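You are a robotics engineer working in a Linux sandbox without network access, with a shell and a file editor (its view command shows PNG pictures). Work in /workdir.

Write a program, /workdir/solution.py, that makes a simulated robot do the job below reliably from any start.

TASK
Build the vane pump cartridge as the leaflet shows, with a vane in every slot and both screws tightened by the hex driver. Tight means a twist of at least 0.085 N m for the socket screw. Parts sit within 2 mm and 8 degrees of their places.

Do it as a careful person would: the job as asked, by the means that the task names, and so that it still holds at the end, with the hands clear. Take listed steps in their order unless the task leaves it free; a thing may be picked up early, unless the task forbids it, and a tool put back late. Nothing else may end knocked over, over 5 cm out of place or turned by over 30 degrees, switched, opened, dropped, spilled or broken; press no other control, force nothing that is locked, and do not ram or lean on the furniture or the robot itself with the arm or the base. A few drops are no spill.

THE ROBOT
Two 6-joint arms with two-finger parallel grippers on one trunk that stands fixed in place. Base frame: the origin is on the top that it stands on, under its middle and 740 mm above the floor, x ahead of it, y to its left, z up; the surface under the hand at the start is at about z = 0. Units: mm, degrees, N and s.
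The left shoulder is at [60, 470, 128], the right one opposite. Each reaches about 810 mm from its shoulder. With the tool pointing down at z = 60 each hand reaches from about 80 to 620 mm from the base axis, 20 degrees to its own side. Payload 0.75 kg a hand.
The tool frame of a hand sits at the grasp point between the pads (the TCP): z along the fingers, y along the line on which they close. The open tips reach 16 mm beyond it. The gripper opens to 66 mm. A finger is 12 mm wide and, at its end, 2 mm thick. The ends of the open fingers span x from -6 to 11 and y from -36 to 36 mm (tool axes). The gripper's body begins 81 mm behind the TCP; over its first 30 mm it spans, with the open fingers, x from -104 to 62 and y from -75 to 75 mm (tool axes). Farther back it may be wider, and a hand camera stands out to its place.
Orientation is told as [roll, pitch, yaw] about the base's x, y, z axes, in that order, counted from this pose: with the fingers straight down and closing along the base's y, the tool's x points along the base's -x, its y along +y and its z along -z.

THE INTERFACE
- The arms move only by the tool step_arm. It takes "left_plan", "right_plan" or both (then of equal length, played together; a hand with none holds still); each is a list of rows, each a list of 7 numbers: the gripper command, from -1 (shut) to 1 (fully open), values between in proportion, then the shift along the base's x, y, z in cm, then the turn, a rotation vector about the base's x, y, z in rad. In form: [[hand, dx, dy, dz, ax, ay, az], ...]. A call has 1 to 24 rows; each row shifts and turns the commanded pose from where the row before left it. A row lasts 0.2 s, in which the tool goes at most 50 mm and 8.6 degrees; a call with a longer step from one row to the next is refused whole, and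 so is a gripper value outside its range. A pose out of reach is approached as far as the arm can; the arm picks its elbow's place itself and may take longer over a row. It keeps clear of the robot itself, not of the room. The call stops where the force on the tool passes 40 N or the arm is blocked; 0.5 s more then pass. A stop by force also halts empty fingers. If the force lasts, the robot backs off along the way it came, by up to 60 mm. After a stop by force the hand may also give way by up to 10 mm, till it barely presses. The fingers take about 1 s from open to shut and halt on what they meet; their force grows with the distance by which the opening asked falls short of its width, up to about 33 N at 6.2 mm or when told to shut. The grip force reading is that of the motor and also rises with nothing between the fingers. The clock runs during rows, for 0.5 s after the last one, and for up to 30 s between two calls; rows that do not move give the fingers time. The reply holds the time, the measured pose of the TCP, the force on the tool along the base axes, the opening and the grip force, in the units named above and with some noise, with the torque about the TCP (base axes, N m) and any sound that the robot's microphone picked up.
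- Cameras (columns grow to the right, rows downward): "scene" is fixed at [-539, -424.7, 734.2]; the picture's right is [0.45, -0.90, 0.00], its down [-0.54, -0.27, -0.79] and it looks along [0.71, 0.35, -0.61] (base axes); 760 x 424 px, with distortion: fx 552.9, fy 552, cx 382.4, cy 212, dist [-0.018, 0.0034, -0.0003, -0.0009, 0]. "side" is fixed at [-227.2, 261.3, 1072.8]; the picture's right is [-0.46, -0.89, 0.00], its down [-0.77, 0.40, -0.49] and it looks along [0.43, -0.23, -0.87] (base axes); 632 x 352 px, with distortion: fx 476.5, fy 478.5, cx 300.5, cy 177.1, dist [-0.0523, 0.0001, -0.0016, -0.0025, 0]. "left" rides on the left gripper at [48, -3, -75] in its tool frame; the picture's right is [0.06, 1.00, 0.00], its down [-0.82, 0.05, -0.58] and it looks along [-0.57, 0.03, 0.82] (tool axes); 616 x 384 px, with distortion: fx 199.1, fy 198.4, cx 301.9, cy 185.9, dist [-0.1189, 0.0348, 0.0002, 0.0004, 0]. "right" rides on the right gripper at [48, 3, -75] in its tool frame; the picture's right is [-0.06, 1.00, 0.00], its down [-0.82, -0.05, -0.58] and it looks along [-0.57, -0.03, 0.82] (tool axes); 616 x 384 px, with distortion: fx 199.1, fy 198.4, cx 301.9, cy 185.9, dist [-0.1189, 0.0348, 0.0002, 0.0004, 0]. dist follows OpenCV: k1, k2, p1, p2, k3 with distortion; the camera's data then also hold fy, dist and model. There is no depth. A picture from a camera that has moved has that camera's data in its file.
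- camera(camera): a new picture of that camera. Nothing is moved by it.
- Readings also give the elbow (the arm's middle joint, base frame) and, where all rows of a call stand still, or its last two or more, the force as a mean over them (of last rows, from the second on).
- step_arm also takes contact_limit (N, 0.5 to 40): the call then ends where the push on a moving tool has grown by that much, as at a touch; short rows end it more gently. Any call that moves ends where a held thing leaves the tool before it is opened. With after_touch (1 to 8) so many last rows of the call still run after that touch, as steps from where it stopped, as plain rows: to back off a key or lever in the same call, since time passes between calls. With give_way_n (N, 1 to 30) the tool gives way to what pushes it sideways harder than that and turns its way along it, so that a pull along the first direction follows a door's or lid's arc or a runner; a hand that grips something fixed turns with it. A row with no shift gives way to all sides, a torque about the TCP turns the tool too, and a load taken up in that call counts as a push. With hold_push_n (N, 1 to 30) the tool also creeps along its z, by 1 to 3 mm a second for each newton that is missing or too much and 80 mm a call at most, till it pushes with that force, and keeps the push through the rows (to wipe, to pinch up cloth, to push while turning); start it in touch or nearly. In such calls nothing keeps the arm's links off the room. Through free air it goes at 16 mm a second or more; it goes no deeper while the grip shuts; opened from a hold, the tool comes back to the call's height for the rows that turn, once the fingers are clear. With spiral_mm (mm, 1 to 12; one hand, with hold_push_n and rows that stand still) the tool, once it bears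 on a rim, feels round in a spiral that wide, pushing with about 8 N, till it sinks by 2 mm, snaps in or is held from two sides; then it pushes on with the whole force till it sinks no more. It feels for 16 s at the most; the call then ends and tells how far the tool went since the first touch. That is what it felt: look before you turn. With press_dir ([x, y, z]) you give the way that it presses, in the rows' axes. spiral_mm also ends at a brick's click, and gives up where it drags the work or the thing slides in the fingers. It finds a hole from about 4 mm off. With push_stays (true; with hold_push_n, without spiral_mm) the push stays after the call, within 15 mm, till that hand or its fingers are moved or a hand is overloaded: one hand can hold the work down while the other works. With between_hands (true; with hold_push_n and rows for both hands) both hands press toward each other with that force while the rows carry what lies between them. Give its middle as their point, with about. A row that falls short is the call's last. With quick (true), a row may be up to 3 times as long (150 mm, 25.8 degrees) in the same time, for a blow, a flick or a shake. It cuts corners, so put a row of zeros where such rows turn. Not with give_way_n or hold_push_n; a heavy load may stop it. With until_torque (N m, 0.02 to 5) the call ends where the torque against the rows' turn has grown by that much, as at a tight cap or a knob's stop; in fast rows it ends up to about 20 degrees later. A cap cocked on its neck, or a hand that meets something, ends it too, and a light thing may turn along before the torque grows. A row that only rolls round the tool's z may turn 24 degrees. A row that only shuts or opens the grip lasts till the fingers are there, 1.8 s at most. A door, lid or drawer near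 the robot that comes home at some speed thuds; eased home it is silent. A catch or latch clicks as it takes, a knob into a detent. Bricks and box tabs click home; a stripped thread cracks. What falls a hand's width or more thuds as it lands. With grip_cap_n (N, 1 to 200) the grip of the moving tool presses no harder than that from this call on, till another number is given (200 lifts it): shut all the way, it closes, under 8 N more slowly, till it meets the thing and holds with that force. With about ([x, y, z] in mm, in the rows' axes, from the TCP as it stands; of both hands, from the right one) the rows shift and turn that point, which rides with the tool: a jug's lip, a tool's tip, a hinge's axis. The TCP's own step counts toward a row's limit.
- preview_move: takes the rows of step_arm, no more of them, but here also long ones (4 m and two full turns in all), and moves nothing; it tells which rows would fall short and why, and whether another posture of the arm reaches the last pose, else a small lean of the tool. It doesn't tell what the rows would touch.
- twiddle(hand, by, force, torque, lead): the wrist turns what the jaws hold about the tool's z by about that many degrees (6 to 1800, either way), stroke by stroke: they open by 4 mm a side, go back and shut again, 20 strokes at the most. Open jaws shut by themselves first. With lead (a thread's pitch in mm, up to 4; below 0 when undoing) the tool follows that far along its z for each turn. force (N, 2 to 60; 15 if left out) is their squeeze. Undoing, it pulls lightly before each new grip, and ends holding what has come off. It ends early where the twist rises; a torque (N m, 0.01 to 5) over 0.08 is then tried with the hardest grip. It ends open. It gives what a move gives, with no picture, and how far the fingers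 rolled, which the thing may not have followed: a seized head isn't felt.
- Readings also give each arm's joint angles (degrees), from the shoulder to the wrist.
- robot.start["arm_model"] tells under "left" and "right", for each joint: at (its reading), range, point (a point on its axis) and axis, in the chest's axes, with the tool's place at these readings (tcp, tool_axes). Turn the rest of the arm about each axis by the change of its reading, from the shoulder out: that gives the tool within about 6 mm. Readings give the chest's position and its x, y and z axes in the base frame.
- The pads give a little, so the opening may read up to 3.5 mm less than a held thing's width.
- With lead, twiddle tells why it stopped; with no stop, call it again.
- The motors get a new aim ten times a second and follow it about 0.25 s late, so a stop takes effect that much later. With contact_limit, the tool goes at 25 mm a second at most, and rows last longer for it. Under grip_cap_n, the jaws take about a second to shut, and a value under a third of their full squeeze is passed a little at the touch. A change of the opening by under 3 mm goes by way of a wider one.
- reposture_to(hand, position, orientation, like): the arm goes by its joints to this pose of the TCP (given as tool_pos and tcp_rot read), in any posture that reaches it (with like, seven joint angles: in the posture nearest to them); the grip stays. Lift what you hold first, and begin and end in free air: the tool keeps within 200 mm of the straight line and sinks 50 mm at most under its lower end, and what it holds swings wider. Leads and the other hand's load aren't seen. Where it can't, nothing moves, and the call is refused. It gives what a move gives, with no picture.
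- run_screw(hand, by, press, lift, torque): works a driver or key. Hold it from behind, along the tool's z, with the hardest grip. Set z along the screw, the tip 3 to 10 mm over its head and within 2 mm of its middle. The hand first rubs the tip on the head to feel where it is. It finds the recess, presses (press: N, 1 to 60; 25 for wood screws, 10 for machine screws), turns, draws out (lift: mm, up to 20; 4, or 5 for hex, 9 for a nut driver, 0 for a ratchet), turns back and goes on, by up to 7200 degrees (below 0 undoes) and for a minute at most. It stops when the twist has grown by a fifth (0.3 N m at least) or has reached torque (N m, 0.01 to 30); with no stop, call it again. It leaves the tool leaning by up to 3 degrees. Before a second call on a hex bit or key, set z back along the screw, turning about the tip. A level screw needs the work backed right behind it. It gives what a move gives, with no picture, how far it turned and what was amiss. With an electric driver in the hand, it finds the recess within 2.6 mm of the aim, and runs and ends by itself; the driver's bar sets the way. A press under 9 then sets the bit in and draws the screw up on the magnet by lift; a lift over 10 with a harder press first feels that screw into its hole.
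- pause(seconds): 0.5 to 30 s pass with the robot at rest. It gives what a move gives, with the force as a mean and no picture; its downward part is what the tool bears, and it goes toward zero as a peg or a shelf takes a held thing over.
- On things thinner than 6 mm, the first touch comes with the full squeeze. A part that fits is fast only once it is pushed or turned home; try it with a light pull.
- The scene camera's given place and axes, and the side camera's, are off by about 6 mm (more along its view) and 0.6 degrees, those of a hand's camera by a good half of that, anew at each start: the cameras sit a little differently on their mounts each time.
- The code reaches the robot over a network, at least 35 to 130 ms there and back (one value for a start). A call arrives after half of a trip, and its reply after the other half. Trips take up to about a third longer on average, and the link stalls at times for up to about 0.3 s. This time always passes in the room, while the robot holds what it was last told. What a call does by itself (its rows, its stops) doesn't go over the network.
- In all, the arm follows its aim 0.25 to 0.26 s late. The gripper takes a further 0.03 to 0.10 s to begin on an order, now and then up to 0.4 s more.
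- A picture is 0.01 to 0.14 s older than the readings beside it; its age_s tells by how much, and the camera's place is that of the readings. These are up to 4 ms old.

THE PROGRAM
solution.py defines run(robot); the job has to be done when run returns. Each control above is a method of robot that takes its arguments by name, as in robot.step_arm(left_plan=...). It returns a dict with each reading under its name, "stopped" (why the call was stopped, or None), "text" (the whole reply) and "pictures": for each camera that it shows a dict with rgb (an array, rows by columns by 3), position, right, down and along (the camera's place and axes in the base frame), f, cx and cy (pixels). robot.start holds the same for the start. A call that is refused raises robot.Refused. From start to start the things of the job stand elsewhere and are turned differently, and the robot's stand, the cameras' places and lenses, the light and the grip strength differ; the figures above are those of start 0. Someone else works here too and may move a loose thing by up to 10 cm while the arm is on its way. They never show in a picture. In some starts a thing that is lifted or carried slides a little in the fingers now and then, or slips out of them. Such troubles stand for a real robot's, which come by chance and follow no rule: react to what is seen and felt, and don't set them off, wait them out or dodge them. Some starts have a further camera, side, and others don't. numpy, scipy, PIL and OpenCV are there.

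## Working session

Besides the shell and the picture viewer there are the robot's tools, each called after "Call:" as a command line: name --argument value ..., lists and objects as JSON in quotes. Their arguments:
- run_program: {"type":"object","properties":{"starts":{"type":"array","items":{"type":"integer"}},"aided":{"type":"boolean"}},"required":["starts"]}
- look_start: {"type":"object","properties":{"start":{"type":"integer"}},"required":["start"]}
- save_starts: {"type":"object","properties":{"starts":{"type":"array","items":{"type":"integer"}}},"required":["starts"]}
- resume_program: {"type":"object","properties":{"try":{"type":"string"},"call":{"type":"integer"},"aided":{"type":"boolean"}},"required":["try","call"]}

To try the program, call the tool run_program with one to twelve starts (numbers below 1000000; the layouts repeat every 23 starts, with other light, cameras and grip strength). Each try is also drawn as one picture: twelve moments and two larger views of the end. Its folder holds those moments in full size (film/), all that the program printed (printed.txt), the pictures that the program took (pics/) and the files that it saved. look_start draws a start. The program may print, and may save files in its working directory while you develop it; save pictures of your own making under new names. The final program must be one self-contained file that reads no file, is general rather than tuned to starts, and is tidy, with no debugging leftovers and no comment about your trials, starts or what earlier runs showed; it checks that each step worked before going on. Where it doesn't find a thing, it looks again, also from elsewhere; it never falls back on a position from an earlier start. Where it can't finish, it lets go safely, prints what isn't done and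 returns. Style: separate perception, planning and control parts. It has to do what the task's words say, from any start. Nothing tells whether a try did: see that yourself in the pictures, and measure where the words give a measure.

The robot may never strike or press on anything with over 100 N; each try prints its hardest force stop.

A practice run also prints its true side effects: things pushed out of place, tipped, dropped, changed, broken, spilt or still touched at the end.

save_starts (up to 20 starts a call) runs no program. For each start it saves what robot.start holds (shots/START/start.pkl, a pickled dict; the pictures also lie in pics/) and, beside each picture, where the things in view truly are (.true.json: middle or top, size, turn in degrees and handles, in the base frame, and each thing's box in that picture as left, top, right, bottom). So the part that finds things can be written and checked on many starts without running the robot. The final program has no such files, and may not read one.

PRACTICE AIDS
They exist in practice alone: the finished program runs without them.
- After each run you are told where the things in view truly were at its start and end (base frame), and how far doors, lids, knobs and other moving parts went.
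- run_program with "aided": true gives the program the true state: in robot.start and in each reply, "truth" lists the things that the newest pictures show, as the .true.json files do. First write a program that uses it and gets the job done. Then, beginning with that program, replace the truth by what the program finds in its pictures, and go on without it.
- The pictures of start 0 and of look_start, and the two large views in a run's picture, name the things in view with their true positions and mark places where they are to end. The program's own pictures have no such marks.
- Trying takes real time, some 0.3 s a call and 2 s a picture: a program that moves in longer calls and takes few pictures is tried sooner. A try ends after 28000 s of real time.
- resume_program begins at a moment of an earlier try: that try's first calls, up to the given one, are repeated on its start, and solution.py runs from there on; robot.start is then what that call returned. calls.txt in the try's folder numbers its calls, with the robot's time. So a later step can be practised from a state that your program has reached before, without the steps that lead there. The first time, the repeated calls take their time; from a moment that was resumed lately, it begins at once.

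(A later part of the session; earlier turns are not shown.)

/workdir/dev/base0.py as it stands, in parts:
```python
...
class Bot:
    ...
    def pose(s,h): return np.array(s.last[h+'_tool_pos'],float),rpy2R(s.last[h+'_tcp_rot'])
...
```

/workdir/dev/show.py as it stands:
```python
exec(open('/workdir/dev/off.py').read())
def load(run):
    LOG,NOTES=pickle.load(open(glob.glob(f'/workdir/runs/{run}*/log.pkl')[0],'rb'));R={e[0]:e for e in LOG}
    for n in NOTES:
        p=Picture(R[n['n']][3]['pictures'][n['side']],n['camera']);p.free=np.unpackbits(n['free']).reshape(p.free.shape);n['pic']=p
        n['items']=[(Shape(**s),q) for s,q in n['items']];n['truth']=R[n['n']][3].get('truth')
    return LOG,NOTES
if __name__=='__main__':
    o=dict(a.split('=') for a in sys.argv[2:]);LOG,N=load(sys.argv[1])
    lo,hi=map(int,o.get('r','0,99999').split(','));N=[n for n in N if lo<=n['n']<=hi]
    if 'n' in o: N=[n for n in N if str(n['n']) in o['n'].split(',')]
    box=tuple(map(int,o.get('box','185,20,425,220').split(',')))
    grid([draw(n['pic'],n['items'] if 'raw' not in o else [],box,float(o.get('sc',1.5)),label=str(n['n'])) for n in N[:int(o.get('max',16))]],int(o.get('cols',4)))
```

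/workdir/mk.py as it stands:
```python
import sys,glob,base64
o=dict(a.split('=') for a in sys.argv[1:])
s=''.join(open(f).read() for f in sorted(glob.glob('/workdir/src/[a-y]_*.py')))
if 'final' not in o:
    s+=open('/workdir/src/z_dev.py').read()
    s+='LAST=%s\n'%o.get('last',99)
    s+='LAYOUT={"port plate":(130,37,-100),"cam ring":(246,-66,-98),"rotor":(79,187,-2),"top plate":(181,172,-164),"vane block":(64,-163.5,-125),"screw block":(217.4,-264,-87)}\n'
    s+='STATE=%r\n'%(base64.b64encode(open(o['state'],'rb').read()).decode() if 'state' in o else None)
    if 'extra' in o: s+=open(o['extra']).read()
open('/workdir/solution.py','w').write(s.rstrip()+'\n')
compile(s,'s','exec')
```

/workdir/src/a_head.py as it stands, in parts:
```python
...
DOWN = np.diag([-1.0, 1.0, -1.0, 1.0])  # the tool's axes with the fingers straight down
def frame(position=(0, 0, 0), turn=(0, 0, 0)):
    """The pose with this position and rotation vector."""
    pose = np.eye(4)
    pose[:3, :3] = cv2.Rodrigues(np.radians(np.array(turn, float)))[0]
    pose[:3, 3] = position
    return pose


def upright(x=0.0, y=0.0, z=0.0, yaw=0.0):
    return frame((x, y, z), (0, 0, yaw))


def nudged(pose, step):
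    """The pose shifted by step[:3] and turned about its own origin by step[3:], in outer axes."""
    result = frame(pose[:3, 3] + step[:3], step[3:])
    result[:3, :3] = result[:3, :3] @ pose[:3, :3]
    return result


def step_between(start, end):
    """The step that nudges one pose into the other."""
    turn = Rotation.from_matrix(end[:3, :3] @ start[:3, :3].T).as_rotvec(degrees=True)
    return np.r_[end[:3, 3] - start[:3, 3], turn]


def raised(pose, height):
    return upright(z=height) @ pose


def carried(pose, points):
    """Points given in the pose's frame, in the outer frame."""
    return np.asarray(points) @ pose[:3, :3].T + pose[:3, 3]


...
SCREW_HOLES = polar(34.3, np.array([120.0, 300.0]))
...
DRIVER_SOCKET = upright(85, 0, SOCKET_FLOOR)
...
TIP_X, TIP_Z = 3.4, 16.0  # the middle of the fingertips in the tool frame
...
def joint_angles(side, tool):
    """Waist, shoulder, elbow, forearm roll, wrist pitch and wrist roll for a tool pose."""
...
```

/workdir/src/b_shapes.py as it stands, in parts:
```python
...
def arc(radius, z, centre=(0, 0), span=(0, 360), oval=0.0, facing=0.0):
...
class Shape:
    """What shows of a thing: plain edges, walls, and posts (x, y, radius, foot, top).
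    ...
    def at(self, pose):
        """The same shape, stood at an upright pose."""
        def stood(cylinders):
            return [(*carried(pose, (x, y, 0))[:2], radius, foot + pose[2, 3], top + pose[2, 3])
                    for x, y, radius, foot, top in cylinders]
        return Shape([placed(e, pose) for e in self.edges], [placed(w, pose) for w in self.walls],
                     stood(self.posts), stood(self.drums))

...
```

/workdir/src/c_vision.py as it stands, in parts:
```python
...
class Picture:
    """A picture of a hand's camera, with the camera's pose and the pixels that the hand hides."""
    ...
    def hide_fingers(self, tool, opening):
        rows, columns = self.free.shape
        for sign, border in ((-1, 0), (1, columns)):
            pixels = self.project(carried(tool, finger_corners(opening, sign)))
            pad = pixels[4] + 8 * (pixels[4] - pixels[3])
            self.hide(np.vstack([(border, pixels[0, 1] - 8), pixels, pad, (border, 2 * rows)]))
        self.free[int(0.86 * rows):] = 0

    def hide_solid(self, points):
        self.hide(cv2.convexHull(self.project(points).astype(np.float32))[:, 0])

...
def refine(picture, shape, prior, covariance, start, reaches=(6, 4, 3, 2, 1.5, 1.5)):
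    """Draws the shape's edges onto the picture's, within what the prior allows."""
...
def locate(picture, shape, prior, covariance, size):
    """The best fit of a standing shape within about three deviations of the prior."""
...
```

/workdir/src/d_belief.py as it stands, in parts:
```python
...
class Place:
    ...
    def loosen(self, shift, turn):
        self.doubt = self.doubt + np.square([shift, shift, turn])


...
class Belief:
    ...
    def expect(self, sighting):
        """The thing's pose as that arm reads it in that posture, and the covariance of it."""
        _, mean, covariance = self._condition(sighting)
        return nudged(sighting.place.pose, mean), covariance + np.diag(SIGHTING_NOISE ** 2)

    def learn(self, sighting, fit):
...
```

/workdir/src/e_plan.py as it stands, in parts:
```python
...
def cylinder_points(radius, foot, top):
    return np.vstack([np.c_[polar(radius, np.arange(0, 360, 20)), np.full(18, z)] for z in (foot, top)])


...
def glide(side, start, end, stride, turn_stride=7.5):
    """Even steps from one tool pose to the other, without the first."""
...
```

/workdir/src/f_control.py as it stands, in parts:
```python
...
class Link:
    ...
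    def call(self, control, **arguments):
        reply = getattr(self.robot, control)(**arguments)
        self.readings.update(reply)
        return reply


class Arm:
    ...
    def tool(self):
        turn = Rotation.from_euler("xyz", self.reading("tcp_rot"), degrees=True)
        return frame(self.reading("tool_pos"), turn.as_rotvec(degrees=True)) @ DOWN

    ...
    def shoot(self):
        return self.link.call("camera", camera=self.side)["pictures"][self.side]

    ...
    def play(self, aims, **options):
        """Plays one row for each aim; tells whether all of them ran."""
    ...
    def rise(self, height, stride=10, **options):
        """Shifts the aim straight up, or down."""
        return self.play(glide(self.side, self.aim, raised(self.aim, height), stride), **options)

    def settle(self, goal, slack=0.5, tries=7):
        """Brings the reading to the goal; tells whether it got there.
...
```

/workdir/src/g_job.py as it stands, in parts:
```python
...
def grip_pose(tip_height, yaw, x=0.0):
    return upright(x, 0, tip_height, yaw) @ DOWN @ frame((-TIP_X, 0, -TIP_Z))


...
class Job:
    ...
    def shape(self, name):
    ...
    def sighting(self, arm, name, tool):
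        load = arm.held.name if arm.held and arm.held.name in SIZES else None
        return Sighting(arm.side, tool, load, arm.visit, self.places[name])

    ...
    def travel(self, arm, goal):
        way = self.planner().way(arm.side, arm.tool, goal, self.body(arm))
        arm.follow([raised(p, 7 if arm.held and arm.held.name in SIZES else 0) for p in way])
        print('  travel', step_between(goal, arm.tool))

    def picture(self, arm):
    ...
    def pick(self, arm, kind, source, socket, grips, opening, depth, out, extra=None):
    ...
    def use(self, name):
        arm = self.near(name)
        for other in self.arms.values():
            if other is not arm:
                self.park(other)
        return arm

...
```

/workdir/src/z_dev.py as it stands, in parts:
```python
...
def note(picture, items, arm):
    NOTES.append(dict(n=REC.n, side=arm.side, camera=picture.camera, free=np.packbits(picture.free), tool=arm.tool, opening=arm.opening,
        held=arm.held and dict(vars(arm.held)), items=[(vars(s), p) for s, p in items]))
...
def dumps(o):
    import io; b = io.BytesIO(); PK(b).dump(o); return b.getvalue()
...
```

View /workdir/start0/pics/000_scene.png

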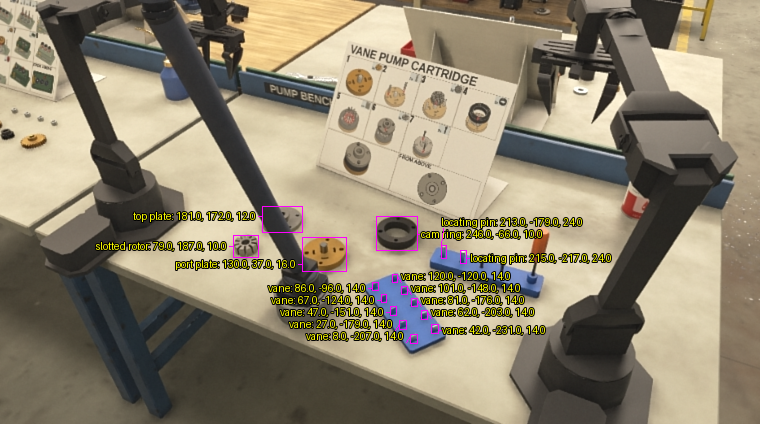

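```bash
cd /workdir && ls runs start0/pics shots/0/pics && cat shots/0/pics/000_scene.true.json | head -c 5000; ls runs/017*; tail -n 80 runs/017*/printed.txt
```

```text
runs:
003_start0
004_start0
005_start0
005_start7
006_start0
007_start0
008_start7
009_start0
010_start0
011_start0
011_start3
011_start7
012_start0
013_start0
014_start0
015_start0
016_start0
017_start0

shots/0/pics:
000_left.json
000_left.png
000_left.true.json
000_right.json
000_right.png
000_right.true.json
000_scene.json
000_scene.png
000_scene.true.json
000_side.json
000_side.png
000_side.true.json

start0/pics:
000_left.json
000_left.png
000_right.json
000_right.png
000_scene.json
000_scene.png
000_side.json
000_side.png
{"time_s": 0.0, "things": [{"name": "port plate", "centre": [130.0, 37.0, 16.0], "size": [84.0, 84.0, 32.0], "yaw": -100.0, "tilt": 0, "foot_top_z": [0.0, 32.0], "box": [302, 237, 346, 271]}, {"name": "cam ring", "centre": [246.0, -66.0, 10.0], "size": [84.0, 84.0, 20.0], "yaw": -98.0, "tilt": 0, "foot_top_z": [0.0, 20.0], "box": [376, 216, 417, 250]}, {"name": "slotted rotor", "centre": [79.0, 187.0, 10.0], "size": [46.0, 47.0, 20.0], "yaw": -2.0, "tilt": 0, "foot_top_z": [0.0, 20.0], "box": [233, 235, 258, 257]}, {"name": "top plate", "centre": [181.0, 172.0, 12.0], "size": [84.0, 84.0, 23.0], "yaw": -164.0, "tilt": 0, "foot_top_z": [0.0, 23.0], "box": [262, 206, 302, 232]}, {"name": "vane", "centre": [86.0, -96.0, 14.0], "size": [11.0, 3.0, 20.0], "yaw": -35.0, "tilt": 0, "foot_top_z": [4.0, 24.0], "box": [372, 282, 378, 290]}, {"name": "vane", "centre": [67.0, -124.0, 14.0], "size": [11.0, 3.0, 20.0], "yaw": -35.0, "tilt": 0, "foot_top_z": [4.0, 24.0], "box": [381, 294, 386, 302]}, {"name": "vane", "centre": [47.0, -151.0, 14.0], "size": [11.0, 3.0, 20.0], "yaw": -35.0, "tilt":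 0, "foot_top_z": [4.0, 24.0], "box": [390, 306, 396, 315]}, {"name": "vane", "centre": [27.0, -179.0, 14.0], "size": [11.0, 3.0, 20.0], "yaw": -35.0, "tilt": 0, "foot_top_z": [4.0, 24.0], "box": [399, 320, 406, 329]}, {"name": "vane", "centre": [8.0, -207.0, 14.0], "size": [11.0, 3.0, 20.0], "yaw": -35.0, "tilt": 0, "foot_top_z": [4.0, 24.0], "box": [410, 334, 417, 343]}, {"name": "vane", "centre": [120.0, -120.0, 14.0], "size": [11.0, 3.0, 20.0], "yaw": -35.0, "tilt": 0, "foot_top_z": [4.0, 24.0], "box": [392, 274, 397, 282]}, {"name": "vane", "centre": [101.0, -148.0, 14.0], "size": [11.0, 3.0, 20.0], "yaw": -35.0, "tilt": 0, "foot_top_z": [4.0, 24.0], "box": [401, 286, 407, 294]}, {"name": "vane", "centre": [81.0, -176.0, 14.0], "size": [11.0, 3.0, 20.0], "yaw": -35.0, "tilt": 0, "foot_top_z": [4.0, 24.0], "box": [411, 298, 417, 306]}, {"name": "vane", "centre": [62.0, -203.0, 14.0], "size": [11.0, 3.0, 20.0], "yaw": -35.0, "tilt": 0, "foot_top_z": [4.0, 24.0], "box": [421, 310, 427, 319]}, {"name": "vane", "centre": [42.0, -231.0, 14.0], "size": [11.0, 3.0, 20.0], "yaw": -35.0, "tilt": 0, "foot_top_z": [4.0, 24.0], "box": [431, 324, 438, 333]}, {"name": "locating pin", "centre": [213.0, -179.0, 24.0], "size": [8.0, 8.0, 40.0], "yaw": -87.0, "tilt": 0, "foot_top_z": [4.0, 44.0], "box": [441, 245, 446, 258]}, {"name": "locating pin", "centre": [215.0, -217.0, 24.0], "size": [8.0, 8.0, 40.0], "yaw": -87.0, "tilt": 0, "foot_top_z": [4.0, 44.0], "box": [460, 250, 466, 263]}]}calls.txt
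film
film.png
log.pkl
pics
printed.txt
solution.py
  held 35 39 [  1.28  -1.11 107.51]
  look 224 265 [-1.13  1.68 -0.25  0.12  0.22 -0.4 ]
   above [-0.65 -0.45  0.72] roll -73.3 lag 0.1 7.2 0.03 {}
   down [-0.34  1.15  0.43] roll -73.3 lag 0.0 14.9 0.0 {}
   0 [1.39 0.47 0.32] roll -13.8 lag 0.5 5.8 0.01 {}
   1 [ 1.2  -1.18  0.25] roll 46.2 lag 0.5 8.3 0.01 {}
   2 [ 0.24 -0.33  0.11] roll 106.3 lag 0.4 12.6 0.07 {}
   3 [ 0.55  2.09 -0.07] roll 166.1 lag 0.6 10.0 0.07 {}
[([130.0, 38.0, 16.0], -100.0), ([162.0, 50.0, 34.0], -121.0), ([98.0, 26.0, 32.0], -34.0)]
   up [-2.36 -0.32 18.42] roll 163.9 lag -0.0 -6.1 0.0 {}
  held 34 37 [ -1.28  -0.92 107.84]
  look 220 271 [ 0.12  0.33  0.77  0.08 -0.13  0.11]
   above [0.52 0.4  1.23] roll -72.3 lag -0.2 3.6 -0.02 {}
   down [ 1.73  0.97 -1.87] roll -72.5 lag -0.0 9.5 -0.04 {}
   0 [ 1.89  0.33 -2.47] roll -13.0 lag 0.5 3.5 0.02 {}
   1 [ 3.43  0.03 -3.47] roll 46.7 lag 0.8 5.1 0.04 {}
   2 [ 2.3  -2.56 -4.65] roll 106.8 lag 0.7 6.5 0.02 {}
   3 [-0.65 -1.67 -4.96] roll 167.1 lag 0.4 7.4 -0.01 {}
[([130.0, 38.0, 16.0], -100.0), ([162.0, 50.0, 34.0], -121.0), ([98.0, 26.0, 32.0], 131.0)]
   up [ 0.89 -2.34 20.64] roll 164.7 lag -0.2 -7.2 -0.04 {}
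  held 33 36 [  2.66  -1.2  107.37]
  look 205 256 [-0.24  0.67 -0.07 -0.03  0.21  0.13]
   above [-0.61 -0.44  0.96] roll -73.9 lag 0.1 5.1 0.03 {}
   down [-0.41  1.54 -0.64] roll -74.0 lag 0.1 13.2 0.02 {}
   0 [ 0.79  0.12 -0.72] roll -14.2 lag 0.3 7.3 0.02 {}
   1 [-0.74 -1.05 -0.89] roll 45.8 lag 0.3 4.8 0.08 {}
   2 [-2.01  1.8  -0.79] roll 105.6 lag 0.5 11.8 0.01 {}
   3 [ 0.1   4.23 -0.92] roll 165.7 lag 0.4 7.5 0.01 {}
[([130.0, 38.0, 16.0], -100.0), ([162.0, 50.0, 34.0], -121.0), ([98.0, 26.0, 31.0], -68.0)]
   up [-2.67  1.41 20.17] roll 163.1 lag 0.2 -6.8 -0.02 {}
  held 33 38 [  0.71  -0.71 107.4 ]
  look 209 267 [-0.58  0.03  0.   -0.04  0.12 -0.36]
   above [ 0.33 -0.09  1.6 ] roll -73.1 lag 0.0 4.1 -0.04 {}
   down [ 0.71  1.95 -4.91] roll -73.1 lag -0.0 13.0 0.0 {}
   0 [ 1.83  0.56 -5.31] roll -13.5 lag 0.4 6.6 0.01 {}
   1 [ 2.52  0.25 -5.59] roll 46.3 lag 0.6 7.8 0.01 {}
   2 [ 1.15 -0.16 -5.86] roll 106.2 lag 0.7 11.3 0.01 {}
   3 [ 0.26  2.49 -5.85] roll 166.6 lag 0.3 5.6 -0.03 {}
[([130.0, 38.0, 16.0], -100.0), ([162.0, 50.0, 34.0], -122.0), ([98.0, 27.0, 30.0], 54.0)]
   up [-0.93 -0.13 15.54] roll 164.0 lag -0.0 -5.7 -0.02 {}
  held 32 36 [  1.6   -0.93 106.86]
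  look 228 266 [-0.16  0.11  0.27  0.03 -0.22  0.18]
   above [-0.01 -1.01  0.44] roll -73.2 lag -0.1 3.4 -0.03 {}
   down [-0.01  1.36 -2.07] roll -73.3 lag -0.1 9.1 0.03 {}
   0 [-0.2  -1.32 -2.05] roll -13.6 lag 0.2 -0.4 0.01 {}
   1 [-1.73 -1.91 -3.18] roll 46.7 lag -0.1 4.3 -0.03 {}
   2 [-2.54 -0.08 -3.04] roll 106.3 lag 0.3 -0.9 -0.01 {}
   3 [-1.34  2.23 -3.06] roll 166.0 lag 0.6 1.8 0.01 {}
[([130.0, 38.0, 16.0], -100.0), ([162.0, 50.0, 34.0], -122.0), ([98.0, 27.0, 30.0], 28.0)]
   up [-1.71  0.72 17.65] roll 163.9 lag -0.1 -6.1 -0.02 {}
  held 31 36 [  0.51  -1.06 106.72]
  look 223 269 [ 0.4  -0.02  0.46 -0.03 -0.25  0.13]
   above [ 0.03 -1.08  0.2 ] roll -73.1 lag -0.0 6.2 0.04 {}
   down [-0.1   0.16  0.2 ] roll -73.1 lag -0.1 14.0 0.04 {}
   0 [ 0.34 -0.51  0.09] roll -13.5 lag 0.3 4.5 0.02 {}
   1 [-0.59 -1.13 -0.09] roll 46.5 lag 0.3 1.7 0.0 {}
   2 [-1.26 -0.39 -0.46] roll 106.4 lag 0.4 8.1 0.02 {}
   3 [-0.85  1.49 -0.75] roll 166.4 lag 0.4 8.9 0.02 {}
[([130.0, 38.0, 16.0], -100.0), ([162.0, 50.0, 34.0], -122.0), ([98.0, 27.0, 30.0], 150.0)]
   up [-0.7  -1.09 20.34] roll 164.2 lag -0.3 -7.6 0.0 {}
  held 32 37 [ -0.9   -0.33 109.  ]
  look 217 268 [ 0.56 -0.08  0.33  0.01 -0.2  -0.01]
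   above [-0.61  0.19 -0.62] roll -72.7 lag -0.1 3.4 0.02 {}
   down [-0.44  0.6  -2.82] roll -72.7 lag -0.1 7.7 0.01 {}
   0 [-0.22  1.21 -2.82] roll -13.1 lag 0.3 4.5 0.02 {}
   1 [-1.22  0.42 -2.63] roll 46.8 lag 0.4 2.4 0.02 {}
   2 [-2.5  -0.   -6.03] roll 106.7 lag 0.5 1.8 0.0 {}
   3 [-1.47  0.33 -6.12] roll 166.6 lag 0.6 1.8 0.03 {}
[([130.0, 38.0, 16.0], -100.0), ([162.0, 50.0, 34.0], -122.0), ([98.0, 27.0, 29.0], 65.0)]
   up [-1.34 -1.01 18.68] roll 164.4 lag -0.2 -6.6 0.0 {}
  held 31 37 [  1.76   0.08 108.98]
  look 204 265 [-0.3   0.09 -0.58 -0.05 -0.1  -0.25]
   above [-0.28  0.17 -1.99] roll -73.2 lag -0.5 4.8 0.0 {}
   down [ 0.46  2.42 -2.68] roll -73.3 lag -0.5 20.6 0.0 {}
   0 [ 1.27  1.4  -2.86] roll -14.0 lag 0.2 10.8 0.04 {}
   1 [ 1.9   2.67 -3.18] roll 45.5 lag 0.7 14.7 0.04 {}
   2 [ 2.14  5.3  -3.34] roll 105.6 lag 0.6 15.5 0.03 {}
   3 [ 3.17  5.95 -9.37] roll 165.8 lag 0.4 13.0 0.05 {}
[([130.0, 39.0, 16.0], -100.0), ([162.0, 50.0, 34.0], -122.0), ([98.0, 27.0, 29.0], -69.0)]
   up [-1.05  2.32  9.51] roll 163.4 lag -0.0 -5.4 -0.02 {}
```

```bash
cd /workdir && cat > dev/x3.py <<'EOF'
DRV=Shape([arc(2.7,0,facing=1),arc(2.7,0,span=(20,380),facing=1),arc(9,62,facing=1),arc(9,134)],posts=[(0,0,2.7,0,62),(0,0,11.6,74,126)])
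GH=78
def measure(job,arm):
    p=Picture(arm.shoot(),arm.tool@arm.mount);p.hide_fingers(arm.tool,arm.opening+3)
    pr=arm.tool@arm.held.pose@upright(z=GH+12);S=DRV.at(upright(z=-GH-12));R=arm.tool[:3,:3];B=np.kron(np.eye(2),R)
    cov=B@np.diag([1,.5,6,.5,3,.1])**2@B.T
    f=max((refine(p,S,pr,cov,raised(pr,z)) for z in range(-12,13,2)),key=lambda f:f.hits)
    new=inv(arm.tool)@f.pose@upright(z=-GH-12);print('  held',f.hits,f.shown,new[:3,3],np.degrees(new[:2,2]));arm.held.pose=new
    p.hide_solid(carried(arm.tool@new,cylinder_points(3,0,62)));p.hide_solid(carried(arm.tool@new,cylinder_points(12,66,134)))
    sg=job.sighting(arm,'port plate',arm.tool);prior,c=job.belief.expect(sg);g=locate(p,job.shape('port plate'),prior,2*c,42);job.belief.learn(sg,g)
    print('  look',g.hits,g.shown,step_between(prior,g.pose));note(p,[(S,f.pose),(job.shape('port plate'),g.pose)],arm)
def roll(arm,angle,sink=0,rate=20,**k):
    n=int(np.ceil(abs(angle)/rate));axis=arm.sent[:3,2];s=np.r_[axis*sink/n,axis*angle/n]
    r=arm.link.call('step_arm',**{arm.side+'_plan':[np.r_[-1,s[:3]/10,np.radians(s[3:])].tolist()]*n},**k)
    arm.sent=nudged(arm.sent,s*n);arm.aim=arm.aim@frame((0,0,sink),(0,0,angle));return r
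def settle_tip(self,goal,slack,tries=6):
    T=self.held.pose
    for attempt in range(tries + 1):
        miss = step_between(self.tool@T, goal@T)
        allowed = slack * (1 + 0.12 * attempt)
        if norm(miss[:2]) < allowed and abs(miss[2]) < 1 + allowed and norm(miss[3:]) < 0.7 + allowed:
            return attempt
        if attempt < tries:
            gain = 1.0 if attempt == 0 else np.where(abs(miss) > 1.5, 0.9, 0.6)
            aim = nudged(self.aim@T, gain * miss)@inv(T)
            self.play(glide(self.side, self.aim, raised(aim, 20), 30) + [raised(aim, height) for height in (12, 6, 0, 0)])
    return -1
def save(job,name):
    for k in ('pictures', 'text'): job.link.readings.pop(k, None)
    open(name,'wb').write(zlib.compress(dumps((job,18,REC.n))));print('saved',name,REC.n)
def EXTRA(job):
    arm=job.use("screw block")
    arm.sent=arm.sent@DOWN@frame(turn=(.4,-.7,0))@DOWN;arm.aim=arm.aim@DOWN@frame(turn=(.4,-.7,0))@DOWN
    job.pick(arm,"hex driver","screw block",DRIVER_SOCKET,[grip_pose(GH,a)@frame((TIP_X,0,0)) for a in range(0,360,60)],44,134-GH,30)
    job.stock["hex driver"].pop()
    arm.rise(20)
    i=1
    seats=[upright(*SCREW_HOLES[i],55,a) for a in range(0,360,10)]
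    k=np.argmin([abs(joint_angles(arm.side,job.places["port plate"].pose@s@inv(arm.held.pose))[5]+80) for s in seats]);seat=seats[k]
    def goal(h): return job.goal(arm,"port plate",raised(seat,h)@inv(arm.held.pose))
    job.travel(arm,goal(30))
    top=0
    def show(tag,r={}):
        x={k:v for k,v in r.items() if not k.startswith(('left','right','chest','truth','text','t','pictures')) and v}
        r=job.link.readings;lag=joint_angles(arm.side,arm.sent)[5]-r['right_joint angles'][6]
        tr=[(int(t['centre'][2]),int(t['yaw'])) for t in r['truth'] if t['name']=='port plate' or t['name']=='socket screw' and t['centre'][0]<130]
        print('  ',tag,np.round(step_between(G@arm.held.pose,arm.tool@arm.held.pose)[:3],1),'r',r['right_joint angles'][6],'lag %.1f'%lag,r['right_contact_force'][2],r['right_ft_torque'][2],tr,x or '')
        return lag,r['right_ft_torque'][2]
    tight=0
    for stroke in range(16):
        arm.settle(goal(24),3,2);arm.visit+=1;job.places['port plate'].loosen(.5,.5+3*tight);measure(job,arm)
        G=goal(0)
        a=settle_tip(arm,raised(G,top+3),.4);show('above%d'%a)
        arm.rise(raised(G,top-5)[2,3]-arm.tool[2,3],3);show('down')
        step=80 if stroke<5 else 20;done=0
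        while done<240:
            lag,tq=show('',roll(arm,step,rate=10 if stroke>=5 else 20));done+=step
            if tq>.1 or lag>1.3: step=5
            if tq>.45: tight+=1;break
        if stroke%3==0: note(job.picture(arm),[],arm)
        show('back',roll(arm,-2-lag));done-=2+lag
        arm.rise(24,6);show('up')
        roll(arm,-done)
        top=max(-5,top-.6)
        save(job,'st%02d.bin'%stroke)
        if tight>=2: break
EOF
python3 mk.py state=runs/013_start0/state18.bin extra=dev/x3.py
```

```text
(no output)
```

Call:
resume_program --try "013_start0" --call 416 --aided true

```text
start 0: the program ran to its end; ended at 1119 s after 379 calls; force stops 0; side effects: wv driver is still touched; picture: runs/018_start0/film.png
truly, at the start (base frame, mm): port plate middle [130.0, 37.0, 16.0], turned -100.0 degrees; cam ring middle [246.0, -66.0, 10.0], turned -98.0 degrees; slotted rotor middle [79.0, 187.0, 10.0], turned -2.0 degrees; top plate middle [181.0, 172.0, 12.0], turned -164.0 degrees; vane middle [86.0, -96.0, 14.0], turned -35.0 degrees; vane middle [67.0, -124.0, 14.0], turned -35.0 degrees; vane middle [47.0, -151.0, 14.0], turned -35.0 degrees; vane middle [27.0, -179.0, 14.0], turned -35.0 degrees; vane middle [8.0, -207.0, 14.0], turned -35.0 degrees; vane middle [120.0, -120.0, 14.0], turned -35.0 degrees; vane middle [101.0, -148.0, 14.0], turned -35.0 degrees; vane middle [81.0, -176.0, 14.0], turned -35.0 degrees; vane middle [62.0, -203.0, 14.0], turned -35.0 degrees; vane middle [42.0, -231.0, 14.0], turned -35.0 degrees; locating pin middle [213.0, -179.0, 24.0], turned -87.0 degrees; locating pin middle [215.0, -217.0, 24.0], turned -87.0 degrees
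truly, at the end (base frame, mm): port plate middle [130.0, 39.0, 16.0], turned -101.0 degrees; cam ring middle [130.0, 39.0, 24.0], turned 79.0 degrees; top plate middle [130.0, 39.0, 46.0], turned -101.0 degrees; locating pin middle [149.0, 11.0, 24.0], turned -139.0 degrees; locating pin middle [111.0, 67.0, 24.0], turned 63.0 degrees; socket screw middle [162.0, 50.0, 34.0], turned -122.0 degrees; socket screw middle [98.0, 28.0, 29.0], turned -79.0 degrees; hex driver middle [97.0, 29.0, 131.0], turned 93.0 degrees; vane block middle [62.0, -177.0, 5.0], turned -125.0 degrees; screw block middle [215.0, -267.0, 17.0], turned -87.0 degrees; leaflet middle [463.0, 1.0, 133.0], turned -98.0 degrees
.23  0.01  0.21]
   above-1 [ 0.6  1.  -1.9] r -82.2 lag -0.0 2.6 0.07 [(16, -101), (29, -79)] 
   down [ 0.6  1.1 -5.6] r -82.2 lag -0.1 4.0 0.0 [(16, -101), (29, -79)] 
    [-0.3 -2.5 -6.9] r -62.6 lag 0.3 -1.5 0.03 [(16, -101), (29, -79)] 
    [-1.4 -1.7 -7.4] r -42.3 lag -0.0 3.7 0.02 [(16, -101), (29, -79)] 
    [-3.4 -3.9 -7.3] r -22.7 lag 0.4 0.4 0.04 [(16, -101), (29, -79)] 
    [-5.  -5.3 -7.3] r -2.6 lag 0.3 -4.9 -0.02 [(16, -101), (29, -79)] 
    [-6.3 -2.5 -7. ] r 17.4 lag 0.3 1.4 0.0 [(16, -101), (29, -79)] 
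    [-7.8 -2.2 -6.9] r 37.5 lag 0.2 0.9 -0.01 [(16, -101), (29, -79)] 
    [-8.6 -0.8 -6.8] r 57.3 lag 0.4 0.9 0.0 [(16, -101), (29, -79)] 
    [-9.   1.6 -6.9] r 77.6 lag 0.1 1.8 0.03 [(16, -101), (29, -79)] 
    [-9.   2.9 -7. ] r 97.4 lag 0.3 3.1 0.0 [(16, -101), (29, -79)] 
    [-7.8  4.2 -7.1] r 117.6 lag 0.1 2.7 0.0 [(16, -101), (29, -79)] 
    [-6.9  4.3 -7.3] r 137.6 lag 0.1 0.0 0.02 [(16, -101), (29, -79)] 
    [-5.5  6.4 -7.8] r 157.4 lag 0.3 0.7 0.03 [(16, -101), (29, -79)] 
   back [-5.6  4.8 -7.9] r 155.4 lag -0.0 -3.4 -0.02 [(16, -101), (29, -79)] 
   up [-4.9  5.4 15.1] r 155.4 lag 0.2 -6.2 0.0 [(16, -101), (29, -79)] 
saved st14.bin 771
  held 19 34 [ 4.91  0.78 83.51] [-1.64 -0.55]
  look 201 270 [-0.48  0.08 -0.08 -0.05  0.25 -0.29]
   above-1 [-0.4 -1.  -3. ] r -81.8 lag -0.2 2.3 -0.01 [(16, -101), (29, -79)] 
   down [-0.4 -0.2 -9.5] r -81.8 lag -0.3 10.9 -0.02 [(16, -101), (29, -79)] 
    [-0.1 -1.2 -9.5] r -62.2 lag 0.1 4.7 0.02 [(16, -101), (29, -79)] 
    [ 0.7 -3.1 -9.5] r -42.1 lag -0.0 6.9 0.02 [(16, -101), (29, -79)] 
    [-1.7 -4.  -9.6] r -22.4 lag 0.3 1.5 -0.03 [(16, -101), (29, -79)] 
    [ -4.5  -4.3 -10.7] r -2.4 lag 0.3 4.3 0.02 [(16, -101), (29, -79)] 
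    [ -6.3  -3.4 -11.1] r 17.4 lag 0.5 3.2 0.05 [(16, -101), (29, -79)] 
    [ -8.1  -4.5 -12.7] r 37.7 lag 0.2 -0.5 0.04 [(16, -101), (29, -79)] 
    [ -8.9  -1.3 -12.7] r 57.6 lag 0.3 -1.4 0.05 [(16, -101), (29, -79)] 
    [ -9.    0.3 -12.8] r 78.0 lag -0.1 1.1 -0.03 [(16, -101), (29, -79)] 
    [ -9.    0.8 -13. ] r 97.8 lag 0.1 -0.4 -0.01 [(16, -101), (29, -79)] 
    [ -8.    3.1 -13.1] r 117.7 lag 0.2 -0.9 0.03 [(16, -101), (29, -79)] 
    [ -6.5   4.8 -13.4] r 137.5 lag 0.4 0.5 0.01 [(16, -101), (29, -79)] 
    [ -7.7   5.5 -13.4] r 157.7 lag 0.2 0.0 0.0 [(16, -101), (29, -79)] 
   back [ -7.    6.2 -13.8] r 155.9 lag -0.2 3.4 -0.05 [(16, -101), (29, -79)] 
   up [-6.9  5.6 10. ] r 155.9 lag 0.0 -2.5 0.03 [(16, -101), (29, -79)] 
saved st15.bin 795
```

```bash
cd /workdir && head -n 130 runs/018*/printed.txt | cut -c1-130; grep held runs/018*/printed.txt; python3 dev/show.py 018 box=200,40,420,330 sc=1.6 cols=5 max=10
```

```text
== end call 416 t 645.8
PICK hex driver
 choose screw block [3, 2, 2, 3, 4, 1003]
  travel [ 0.61  2.12 -5.58 -0.58  0.73 -0.32]
  look screw block 151 174 [-0.68 -1.86  0.4  -0.07  0.25  0.  ] [2.92 2.65 1.84 0.45 0.5  0.82]
  gripped 22.7 32.9 moved [-0.2  -0.2  -0.7  -0.04  0.14  0.  ] held [ 0.32  0.08 -0.33 -0.07 -0.11  0.1 ]
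  lifted 22.7 [-0.3  0.6 46.5]
  travel [ 4.01  0.84 -8.25 -1.46 -0.02 -0.91]
  held 27 33 [ 2.37  0.18 93.21] [-0.8  -0.13]
  look 210 261 [-1.7   2.63 -0.41  0.27  0.39  0.29]
   above-1 [ 0.8 -0.5  2.3] r -83.6 lag 0.0 13.9 0.01 [(16, -99), (34, -64)] 
   down [1.  0.5 2. ] r -83.6 lag -0.0 13.6 0.02 [(16, -99), (34, -65)] 
    [1.4 0.5 1.8] r -4.1 lag 0.5 13.6 0.05 [(16, -99), (34, -144)] 
    [1.1 1.7 1.2] r 76.0 lag 0.4 12.9 0.05 [(16, -99), (34, 137)] 
    [0.6 5.7 0.6] r 155.9 lag 0.5 13.0 0.0 [(16, -99), (33, 57)] 
   back [0.3 5.6 0.5] r 154.1 lag -0.2 7.2 -0.04 [(16, -99), (33, 59)] 
   up [-1.9  2.3 19.9] r 154.0 lag 0.1 -6.4 0.01 [(16, -99), (33, 59)] 
saved st00.bin 444
  held 24 29 [-2.99 -0.28 92.18] [2.61 0.58]
  look 199 277 [-0.76  0.71  0.4   0.08  0.21 -0.16]
   above5 [0.2 0.1 1.6] r -81.4 lag -0.2 5.9 -0.01 [(16, -99), (33, 59)] 
   down [0.5 1.4 1.3] r -81.4 lag -0.1 10.8 -0.01 [(16, -99), (33, 59)] 
    [3.3 3.7 1. ] r -2.0 lag 0.5 11.4 -0.01 [(16, -99), (33, -21)] 
    [ 7.1 -0.7  0.9] r 77.9 lag 0.6 9.5 -0.01 [(16, -99), (33, -99)] 
    [ 2.5 -1.1  0.2] r 158.0 lag 0.5 12.9 -0.04 [(16, -99), (33, -175)] 
   back [ 2.5 -0.5  0.1] r 156.7 lag -0.7 7.2 -0.02 [(16, -99), (33, -174)] 
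   up [ 3.3 -5.  18.2] r 156.2 lag -0.3 -5.8 0.0 [(16, -99), (33, -173)] 
saved st01.bin 458
  held 26 28 [-1.49 -0.44 91.97] [1.51 0.53]
  look 215 262 [-0.49  0.83 -0.44 -0.02  0.08  0.18]
   above5 [0.5 0.  2.2] r -82.3 lag -0.1 4.5 0.0 [(16, -99), (33, -174)] 
   down [ 1.1 -0.2 -2.6] r -82.3 lag -0.1 9.5 0.0 [(16, -99), (33, -174)] 
    [ 1.3  0.3 -2.9] r -2.8 lag 0.4 6.1 0.01 [(16, -100), (32, 110)] 
    [ 1.4 -1.6 -3.1] r 77.2 lag 0.4 4.2 0.02 [(16, -100), (32, 30)] 
    [-0.6 -1.7 -3.4] r 157.3 lag 0.3 6.4 0.03 [(16, -100), (32, -50)] 
   back [-0.5 -1.7 -3.4] r 155.8 lag -0.5 9.7 -0.06 [(16, -100), (32, -48)] 
   up [ 0.6 -3.8 16.5] r 155.6 lag -0.3 -7.8 -0.03 [(16, -100), (32, -48)] 
saved st02.bin 472
  held 25 32 [ 2.68  0.21 91.49] [-0.92 -0.15]
  look 220 259 [-0.54  0.56 -0.35  0.24  0.14 -0.16]
   above-1 [0.3 1.4 0.5] r -82.9 lag -0.3 6.4 -0.03 [(16, -100), (32, -48)] 
   down [0.4 2.7 0.2] r -82.9 lag -0.4 19.8 0.02 [(16, -100), (32, -48)] 
    [ 2.4  1.3 -0.2] r -3.7 lag 0.4 11.7 0.02 [(16, -100), (32, -128)] 
    [ 2.3  2.2 -0.5] r 76.3 lag 0.4 18.0 0.05 [(16, -100), (32, 155)] 
    [ 1.6  6.  -1. ] r 156.6 lag 0.1 11.9 0.04 [(16, -100), (31, 79)] 
   back [ 1.4  6.2 -1. ] r 155.2 lag -0.6 7.2 -0.04 [(16, -100), (31, 81)] 
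   up [-1.4  2.3 15.5] r 154.8 lag -0.1 -6.1 0.03 [(16, -100), (31, 81)] 
saved st03.bin 487
  held 24 29 [-3.25 -0.22 90.66] [2.83 0.49]
  look 220 275 [-0.61  0.59 -0.64  0.02  0.26  0.03]
   above3 [ 0.1 -0.3  0.1] r -81.8 lag 0.3 0.6 0.0 [(16, -100), (31, 81)] 
   down [0.2 1.5 0.1] r -81.8 lag 0.4 16.9 0.02 [(16, -100), (31, 81)] 
    [ 3.1  3.  -0.5] r -1.8 lag 0.4 11.1 0.05 [(16, -100), (31, 3)] 
    [ 5.8 -0.2 -0.6] r 78.0 lag 0.6 11.9 0.01 [(16, -100), (31, -71)] 
    [ 3.1 -4.4 -0.8] r 158.1 lag 0.5 7.8 0.06 [(16, -100), (31, -140)] 
   back [ 3.1 -4.2 -0.8] r 156.6 lag -0.5 2.7 -0.03 [(16, -100), (31, -139)] 
   up [ 2.8 -3.8 21.9] r 156.2 lag -0.3 -5.8 -0.02 [(16, -100), (31, -139)] 
saved st04.bin 500
  held 24 29 [ 0.29 -0.11 90.55] [0.26 0.04]
  look 199 261 [ 0.04  0.19 -0.1   0.11  0.01 -0.26]
   above4 [-0.4  0.  -1.1] r -82.8 lag 0.1 2.1 -0.04 [(16, -100), (31, -139)] 
   down [-0.4  1.8 -1.5] r -82.8 lag 0.1 18.9 0.02 [(16, -100), (31, -139)] 
    [ 0.3  1.9 -1.5] r -63.0 lag 0.3 15.6 0.02 [(16, -100), (31, -158)] 
    [ 0.9  1.7 -1.4] r -42.8 lag 0.1 18.0 0.02 [(16, -100), (31, -179)] 
    [ 1.3  1.8 -1.4] r -22.9 lag 0.2 15.7 0.02 [(16, -100), (31, 162)] 
    [ 1.4  2.  -1.5] r -2.9 lag 0.2 13.4 0.05 [(16, -100), (31, 142)] 
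    [ 1.9  1.9 -1.7] r 17.0 lag 0.3 17.9 0.04 [(16, -100), (30, 123)] 
    [ 2.   2.  -1.8] r 37.0 lag 0.3 17.7 0.01 [(16, -100), (30, 103)] 
    [ 2.4  1.7 -2.1] r 57.0 lag 0.3 18.5 0.02 [(16, -100), (30, 84)] 
    [ 2.7  1.  -2.2] r 77.2 lag 0.1 13.9 0.06 [(16, -100), (30, 64)] 
    [ 2.5  0.4 -2.3] r 97.0 lag 0.3 13.8 0.04 [(16, -100), (30, 45)] 
    [ 2.3 -0.4 -2.4] r 117.0 lag 0.3 10.3 0.03 [(16, -100), (30, 26)] 
    [ 1.6 -0.2 -2.4] r 137.0 lag 0.3 8.8 0.04 [(16, -100), (30, 6)] 
    [ 0.9  0.6 -2.6] r 157.3 lag 0.0 12.6 0.01 [(16, -100), (30, -14)] 
   back [ 0.1  0.6 -3.9] r 155.7 lag -0.4 7.6 -0.04 [(16, -100), (30, -13)] 
   up [-0.1 -0.7 16.2] r 155.5 lag -0.2 -5.1 0.01 [(16, -100), (30, -13)] 
saved st05.bin 521
  held 25 28 [ 0.96 -0.28 89.59] [-0.17  0.42]
  look 217 265 [-0.42  0.33 -0.08 -0.04  0.04 -0.07]
   above1 [-0.1  0.2 -1.3] r -82.8 lag -0.1 4.2 0.03 [(16, -100), (30, -13)] 
   down [ 0.1  2.1 -1.8] r -82.9 lag -0.0 8.1 -0.01 [(16, -100), (30, -13)] 
    [ 0.9  1.9 -1.6] r -63.2 lag 0.3 8.3 0.02 [(16, -100), (30, -32)] 
    [ 1.6  1.5 -1.7] r -43.1 lag 0.2 9.4 0.05 [(16, -100), (30, -52)] 
    [ 1.7  1.1 -2.1] r -22.9 lag -0.0 6.6 -0.01 [(16, -100), (30, -72)] 
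    [ 2.   0.9 -2.1] r -3.0 lag 0.1 11.3 0.07 [(16, -100), (30, -92)] 
    [ 2.4  0.4 -2.1] r 17.2 lag -0.1 11.1 0.01 [(16, -100), (30, -112)] 
    [ 2.5  0.3 -2.1] r 37.1 lag -0.0 9.5 0.01 [(16, -100), (30, -131)] 
    [ 2.6 -0.5 -1.9] r 56.9 lag 0.2 3.8 0.02 [(16, -100), (30, -150)] 
    [ 2.4  0.3 -1.9] r 76.9 lag 0.2 7.9 0.04 [(16, -100), (30, -165)] 
    [ 2.3  0.3 -2. ] r 97.0 lag 0.1 9.7 0.0 [(16, -100), (30, 177)] 
    [ 2.3  0.9 -2. ] r 116.9 lag 0.2 7.0 0.01 [(16, -100), (30, 162)] 
    [ 2.5  1.2 -2.1] r 136.7 lag 0.4 9.8 0.03 [(16, -100), (30, 144)] 
    [ 2.6  2.6 -2.5] r 156.8 lag 0.3 13.6 0.03 [(16, -100), (30, 127)] 
   back [ 2.5  2.6 -2.5] r 155.4 lag -0.6 4.0 -0.04 [(16, -100), (30, 129)] 
   up [ 0.9  0.4 16.6] r 155.0 lag -0.1 -6.3 -0.02 [(16, -100), (30, 129)] 
saved st06.bin 541
  held 24 29 [ 1.25 -0.41 89.34] [-0.21  0.29]
  look 206 266 [-0.86 -0.27  0.    0.01  0.31 -0.04]
   above2 [-0.2 -0.3 -2.1] r -82.7 lag -0.3 9.5 0.04 [(16, -100), (30, 129)] 
   down [-0.   0.9 -2.4] r -82.7 lag -0.3 16.7 0.05 [(16, -100), (30, 129)] 
    [ 0.3  1.1 -2.5] r -63.4 lag 0.4 14.0 0.03 [(16, -100), (29, 109)] 
    [ 0.2  0.9 -2.6] r -43.3 lag 0.3 6.8 0.04 [(16, -100), (29, 90)] 
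    [ 0.3  0.6 -2.6] r -23.3 lag 0.3 10.8 0.03 [(16, -100), (29, 70)] 
    [ 0.4  0.4 -2.9] r -3.2 lag 0.2 9.1 0.01 [(16, -100), (29, 51)] 
    [ 0.4  0.4 -3. ] r 16.6 lag 0.4 10.5 0.05 [(16, -100), (29, 31)] 
    [ 0.4  0.5 -2.8] r 36.9 lag 0.1 11.5 -0.02 [(16, -100), (29, 11)] 
    [ 0.4  0.4 -2.9] r 56.9 lag 0.1 9.0 0.03 [(16, -100), (29, -8)] 
    [ 0.3  0.6 -3. ] r 76.8 lag 0.2 6.7 0.01 [(16, -100), (29, -28)] 
    [ 0.3  0.8 -3.1] r 96.5 lag 0.5 11.7 0.02 [(16, -100), (29, -47)] 
    [-0.4  1.7 -3.2] r 116.7 lag 0.3 13.7 0.05 [(16, -100), (29, -65)] 
    [-1.8  2.  -4.5] r 136.8 lag 0.2 8.4 0.04 [(16, -100), (29, -67)] 
    [-1.1  2.5 -4.6] r 156.8 lag 0.2 6.6 0.01 [(16, -100), (29, -67)] 
   back [-1.1  2.6 -4.6] r 155.2 lag -0.4 10.2 -0.03 [(16, -100), (29, -67)] 
   up [-2.9 -0.4 16.4] r 155.2 lag -0.3 -6.7 0.03 [(16, -100), (29, -67)] 
saved st07.bin 560
  held 25 32 [ 2.2  -0.11 88.8 ] [-0.43 -0.02]
  look 203 267 [-0.3   0.39 -0.36  0.02  0.15 -0.05]
   above4 [-0.4  0.2 -2.7] r -82.6 lag -0.2 14.4 -0.01 [(16, -100), (29, -67)] 
   down [-0.2  1.8 -3. ] r -82.6 lag -0.2 20.6 -0.01 [(16, -100), (29, -67)] 
    [ 0.7  2.1 -2.8] r -63.0 lag 0.2 17.2 0.09 [(16, -100), (29, -71)] 
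    [ 0.7  1.  -2.8] r -43.3 lag 0.5 12.1 0.05 [(16, -100), (29, -72)] 
    [ 0.1  1.  -2.9] r -23.2 lag 0.4 18.3 0.07 [(16, -100), (29, -72)] 
    [-0.7  1.2 -2.9] r -3.3 lag 0.5 17.4 0.11 [(16, -100), (29, -73)] 
    [-0.9  1.2 -3. ] r 1.8 lag 0.4 18.8 0.09 [(16, -100), (29, -73)] 
    [-1.1  2.  -2.9] r 6.8 lag 0.4 20.3 0.09 [(16, -100), (29, -73)] 
    [-1.2  2.1 -2.9] r 11.8 lag 0.4 18.8 0.09 [(16, -100), (29, -74)] 
    [-1.3  2.2 -2.9] r 16.8 lag 0.4 16.7 0.1 [(16, -100), (29, -74)] 
    [-1.5  2.1 -2.9] r 21.9 lag 0.3 11.7 0.08 [(16, -100), (29, -74)] 
    [-1.7  2.4 -3. ] r 26.9 lag 0.3 20.1 0.09 [(16, -100), (29, -74)] 
    [-1.8  2.4 -3. ] r 31.7 lag 0.5 13.4 0.06 [(16, -100), (29, -75)] 
  gripped 22.7 32.9 moved [-0.2  -0.2  -0.7  -0.04  0.14  0.  ] held [ 0.32  0.08 -0.33 -0.07 -0.11  0.1 ]
  held 27 33 [ 2.37  0.18 93.21] [-0.8  -0.13]
  held 24 29 [-2.99 -0.28 92.18] [2.61 0.58]
  held 26 28 [-1.49 -0.44 91.97] [1.51 0.53]
  held 25 32 [ 2.68  0.21 91.49] [-0.92 -0.15]
  held 24 29 [-3.25 -0.22 90.66] [2.83 0.49]
  held 24 29 [ 0.29 -0.11 90.55] [0.26 0.04]
  held 25 28 [ 0.96 -0.28 89.59] [-0.17  0.42]
  held 24 29 [ 1.25 -0.41 89.34] [-0.21  0.29]
  held 25 32 [ 2.2  -0.11 88.8 ] [-0.43 -0.02]
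  held 27 33 [ 3.86  0.5  87.86] [-1.71 -0.38]
  held 18 31 [ 5.25  0.01 80.9 ] [-2.29  0.14]
  held 15 31 [ 6.83 -0.01 80.88] [-3.4   0.23]
  held 15 32 [ 6.92  0.11 82.88] [-3.28  0.09]
  held 16 31 [ 4.51  0.54 82.4 ] [-1.51 -0.23]
  held 14 36 [ 4.45  0.39 88.4 ] [-1.66 -0.44]
  held 19 34 [ 4.91  0.78 83.51] [-1.64 -0.55]
```

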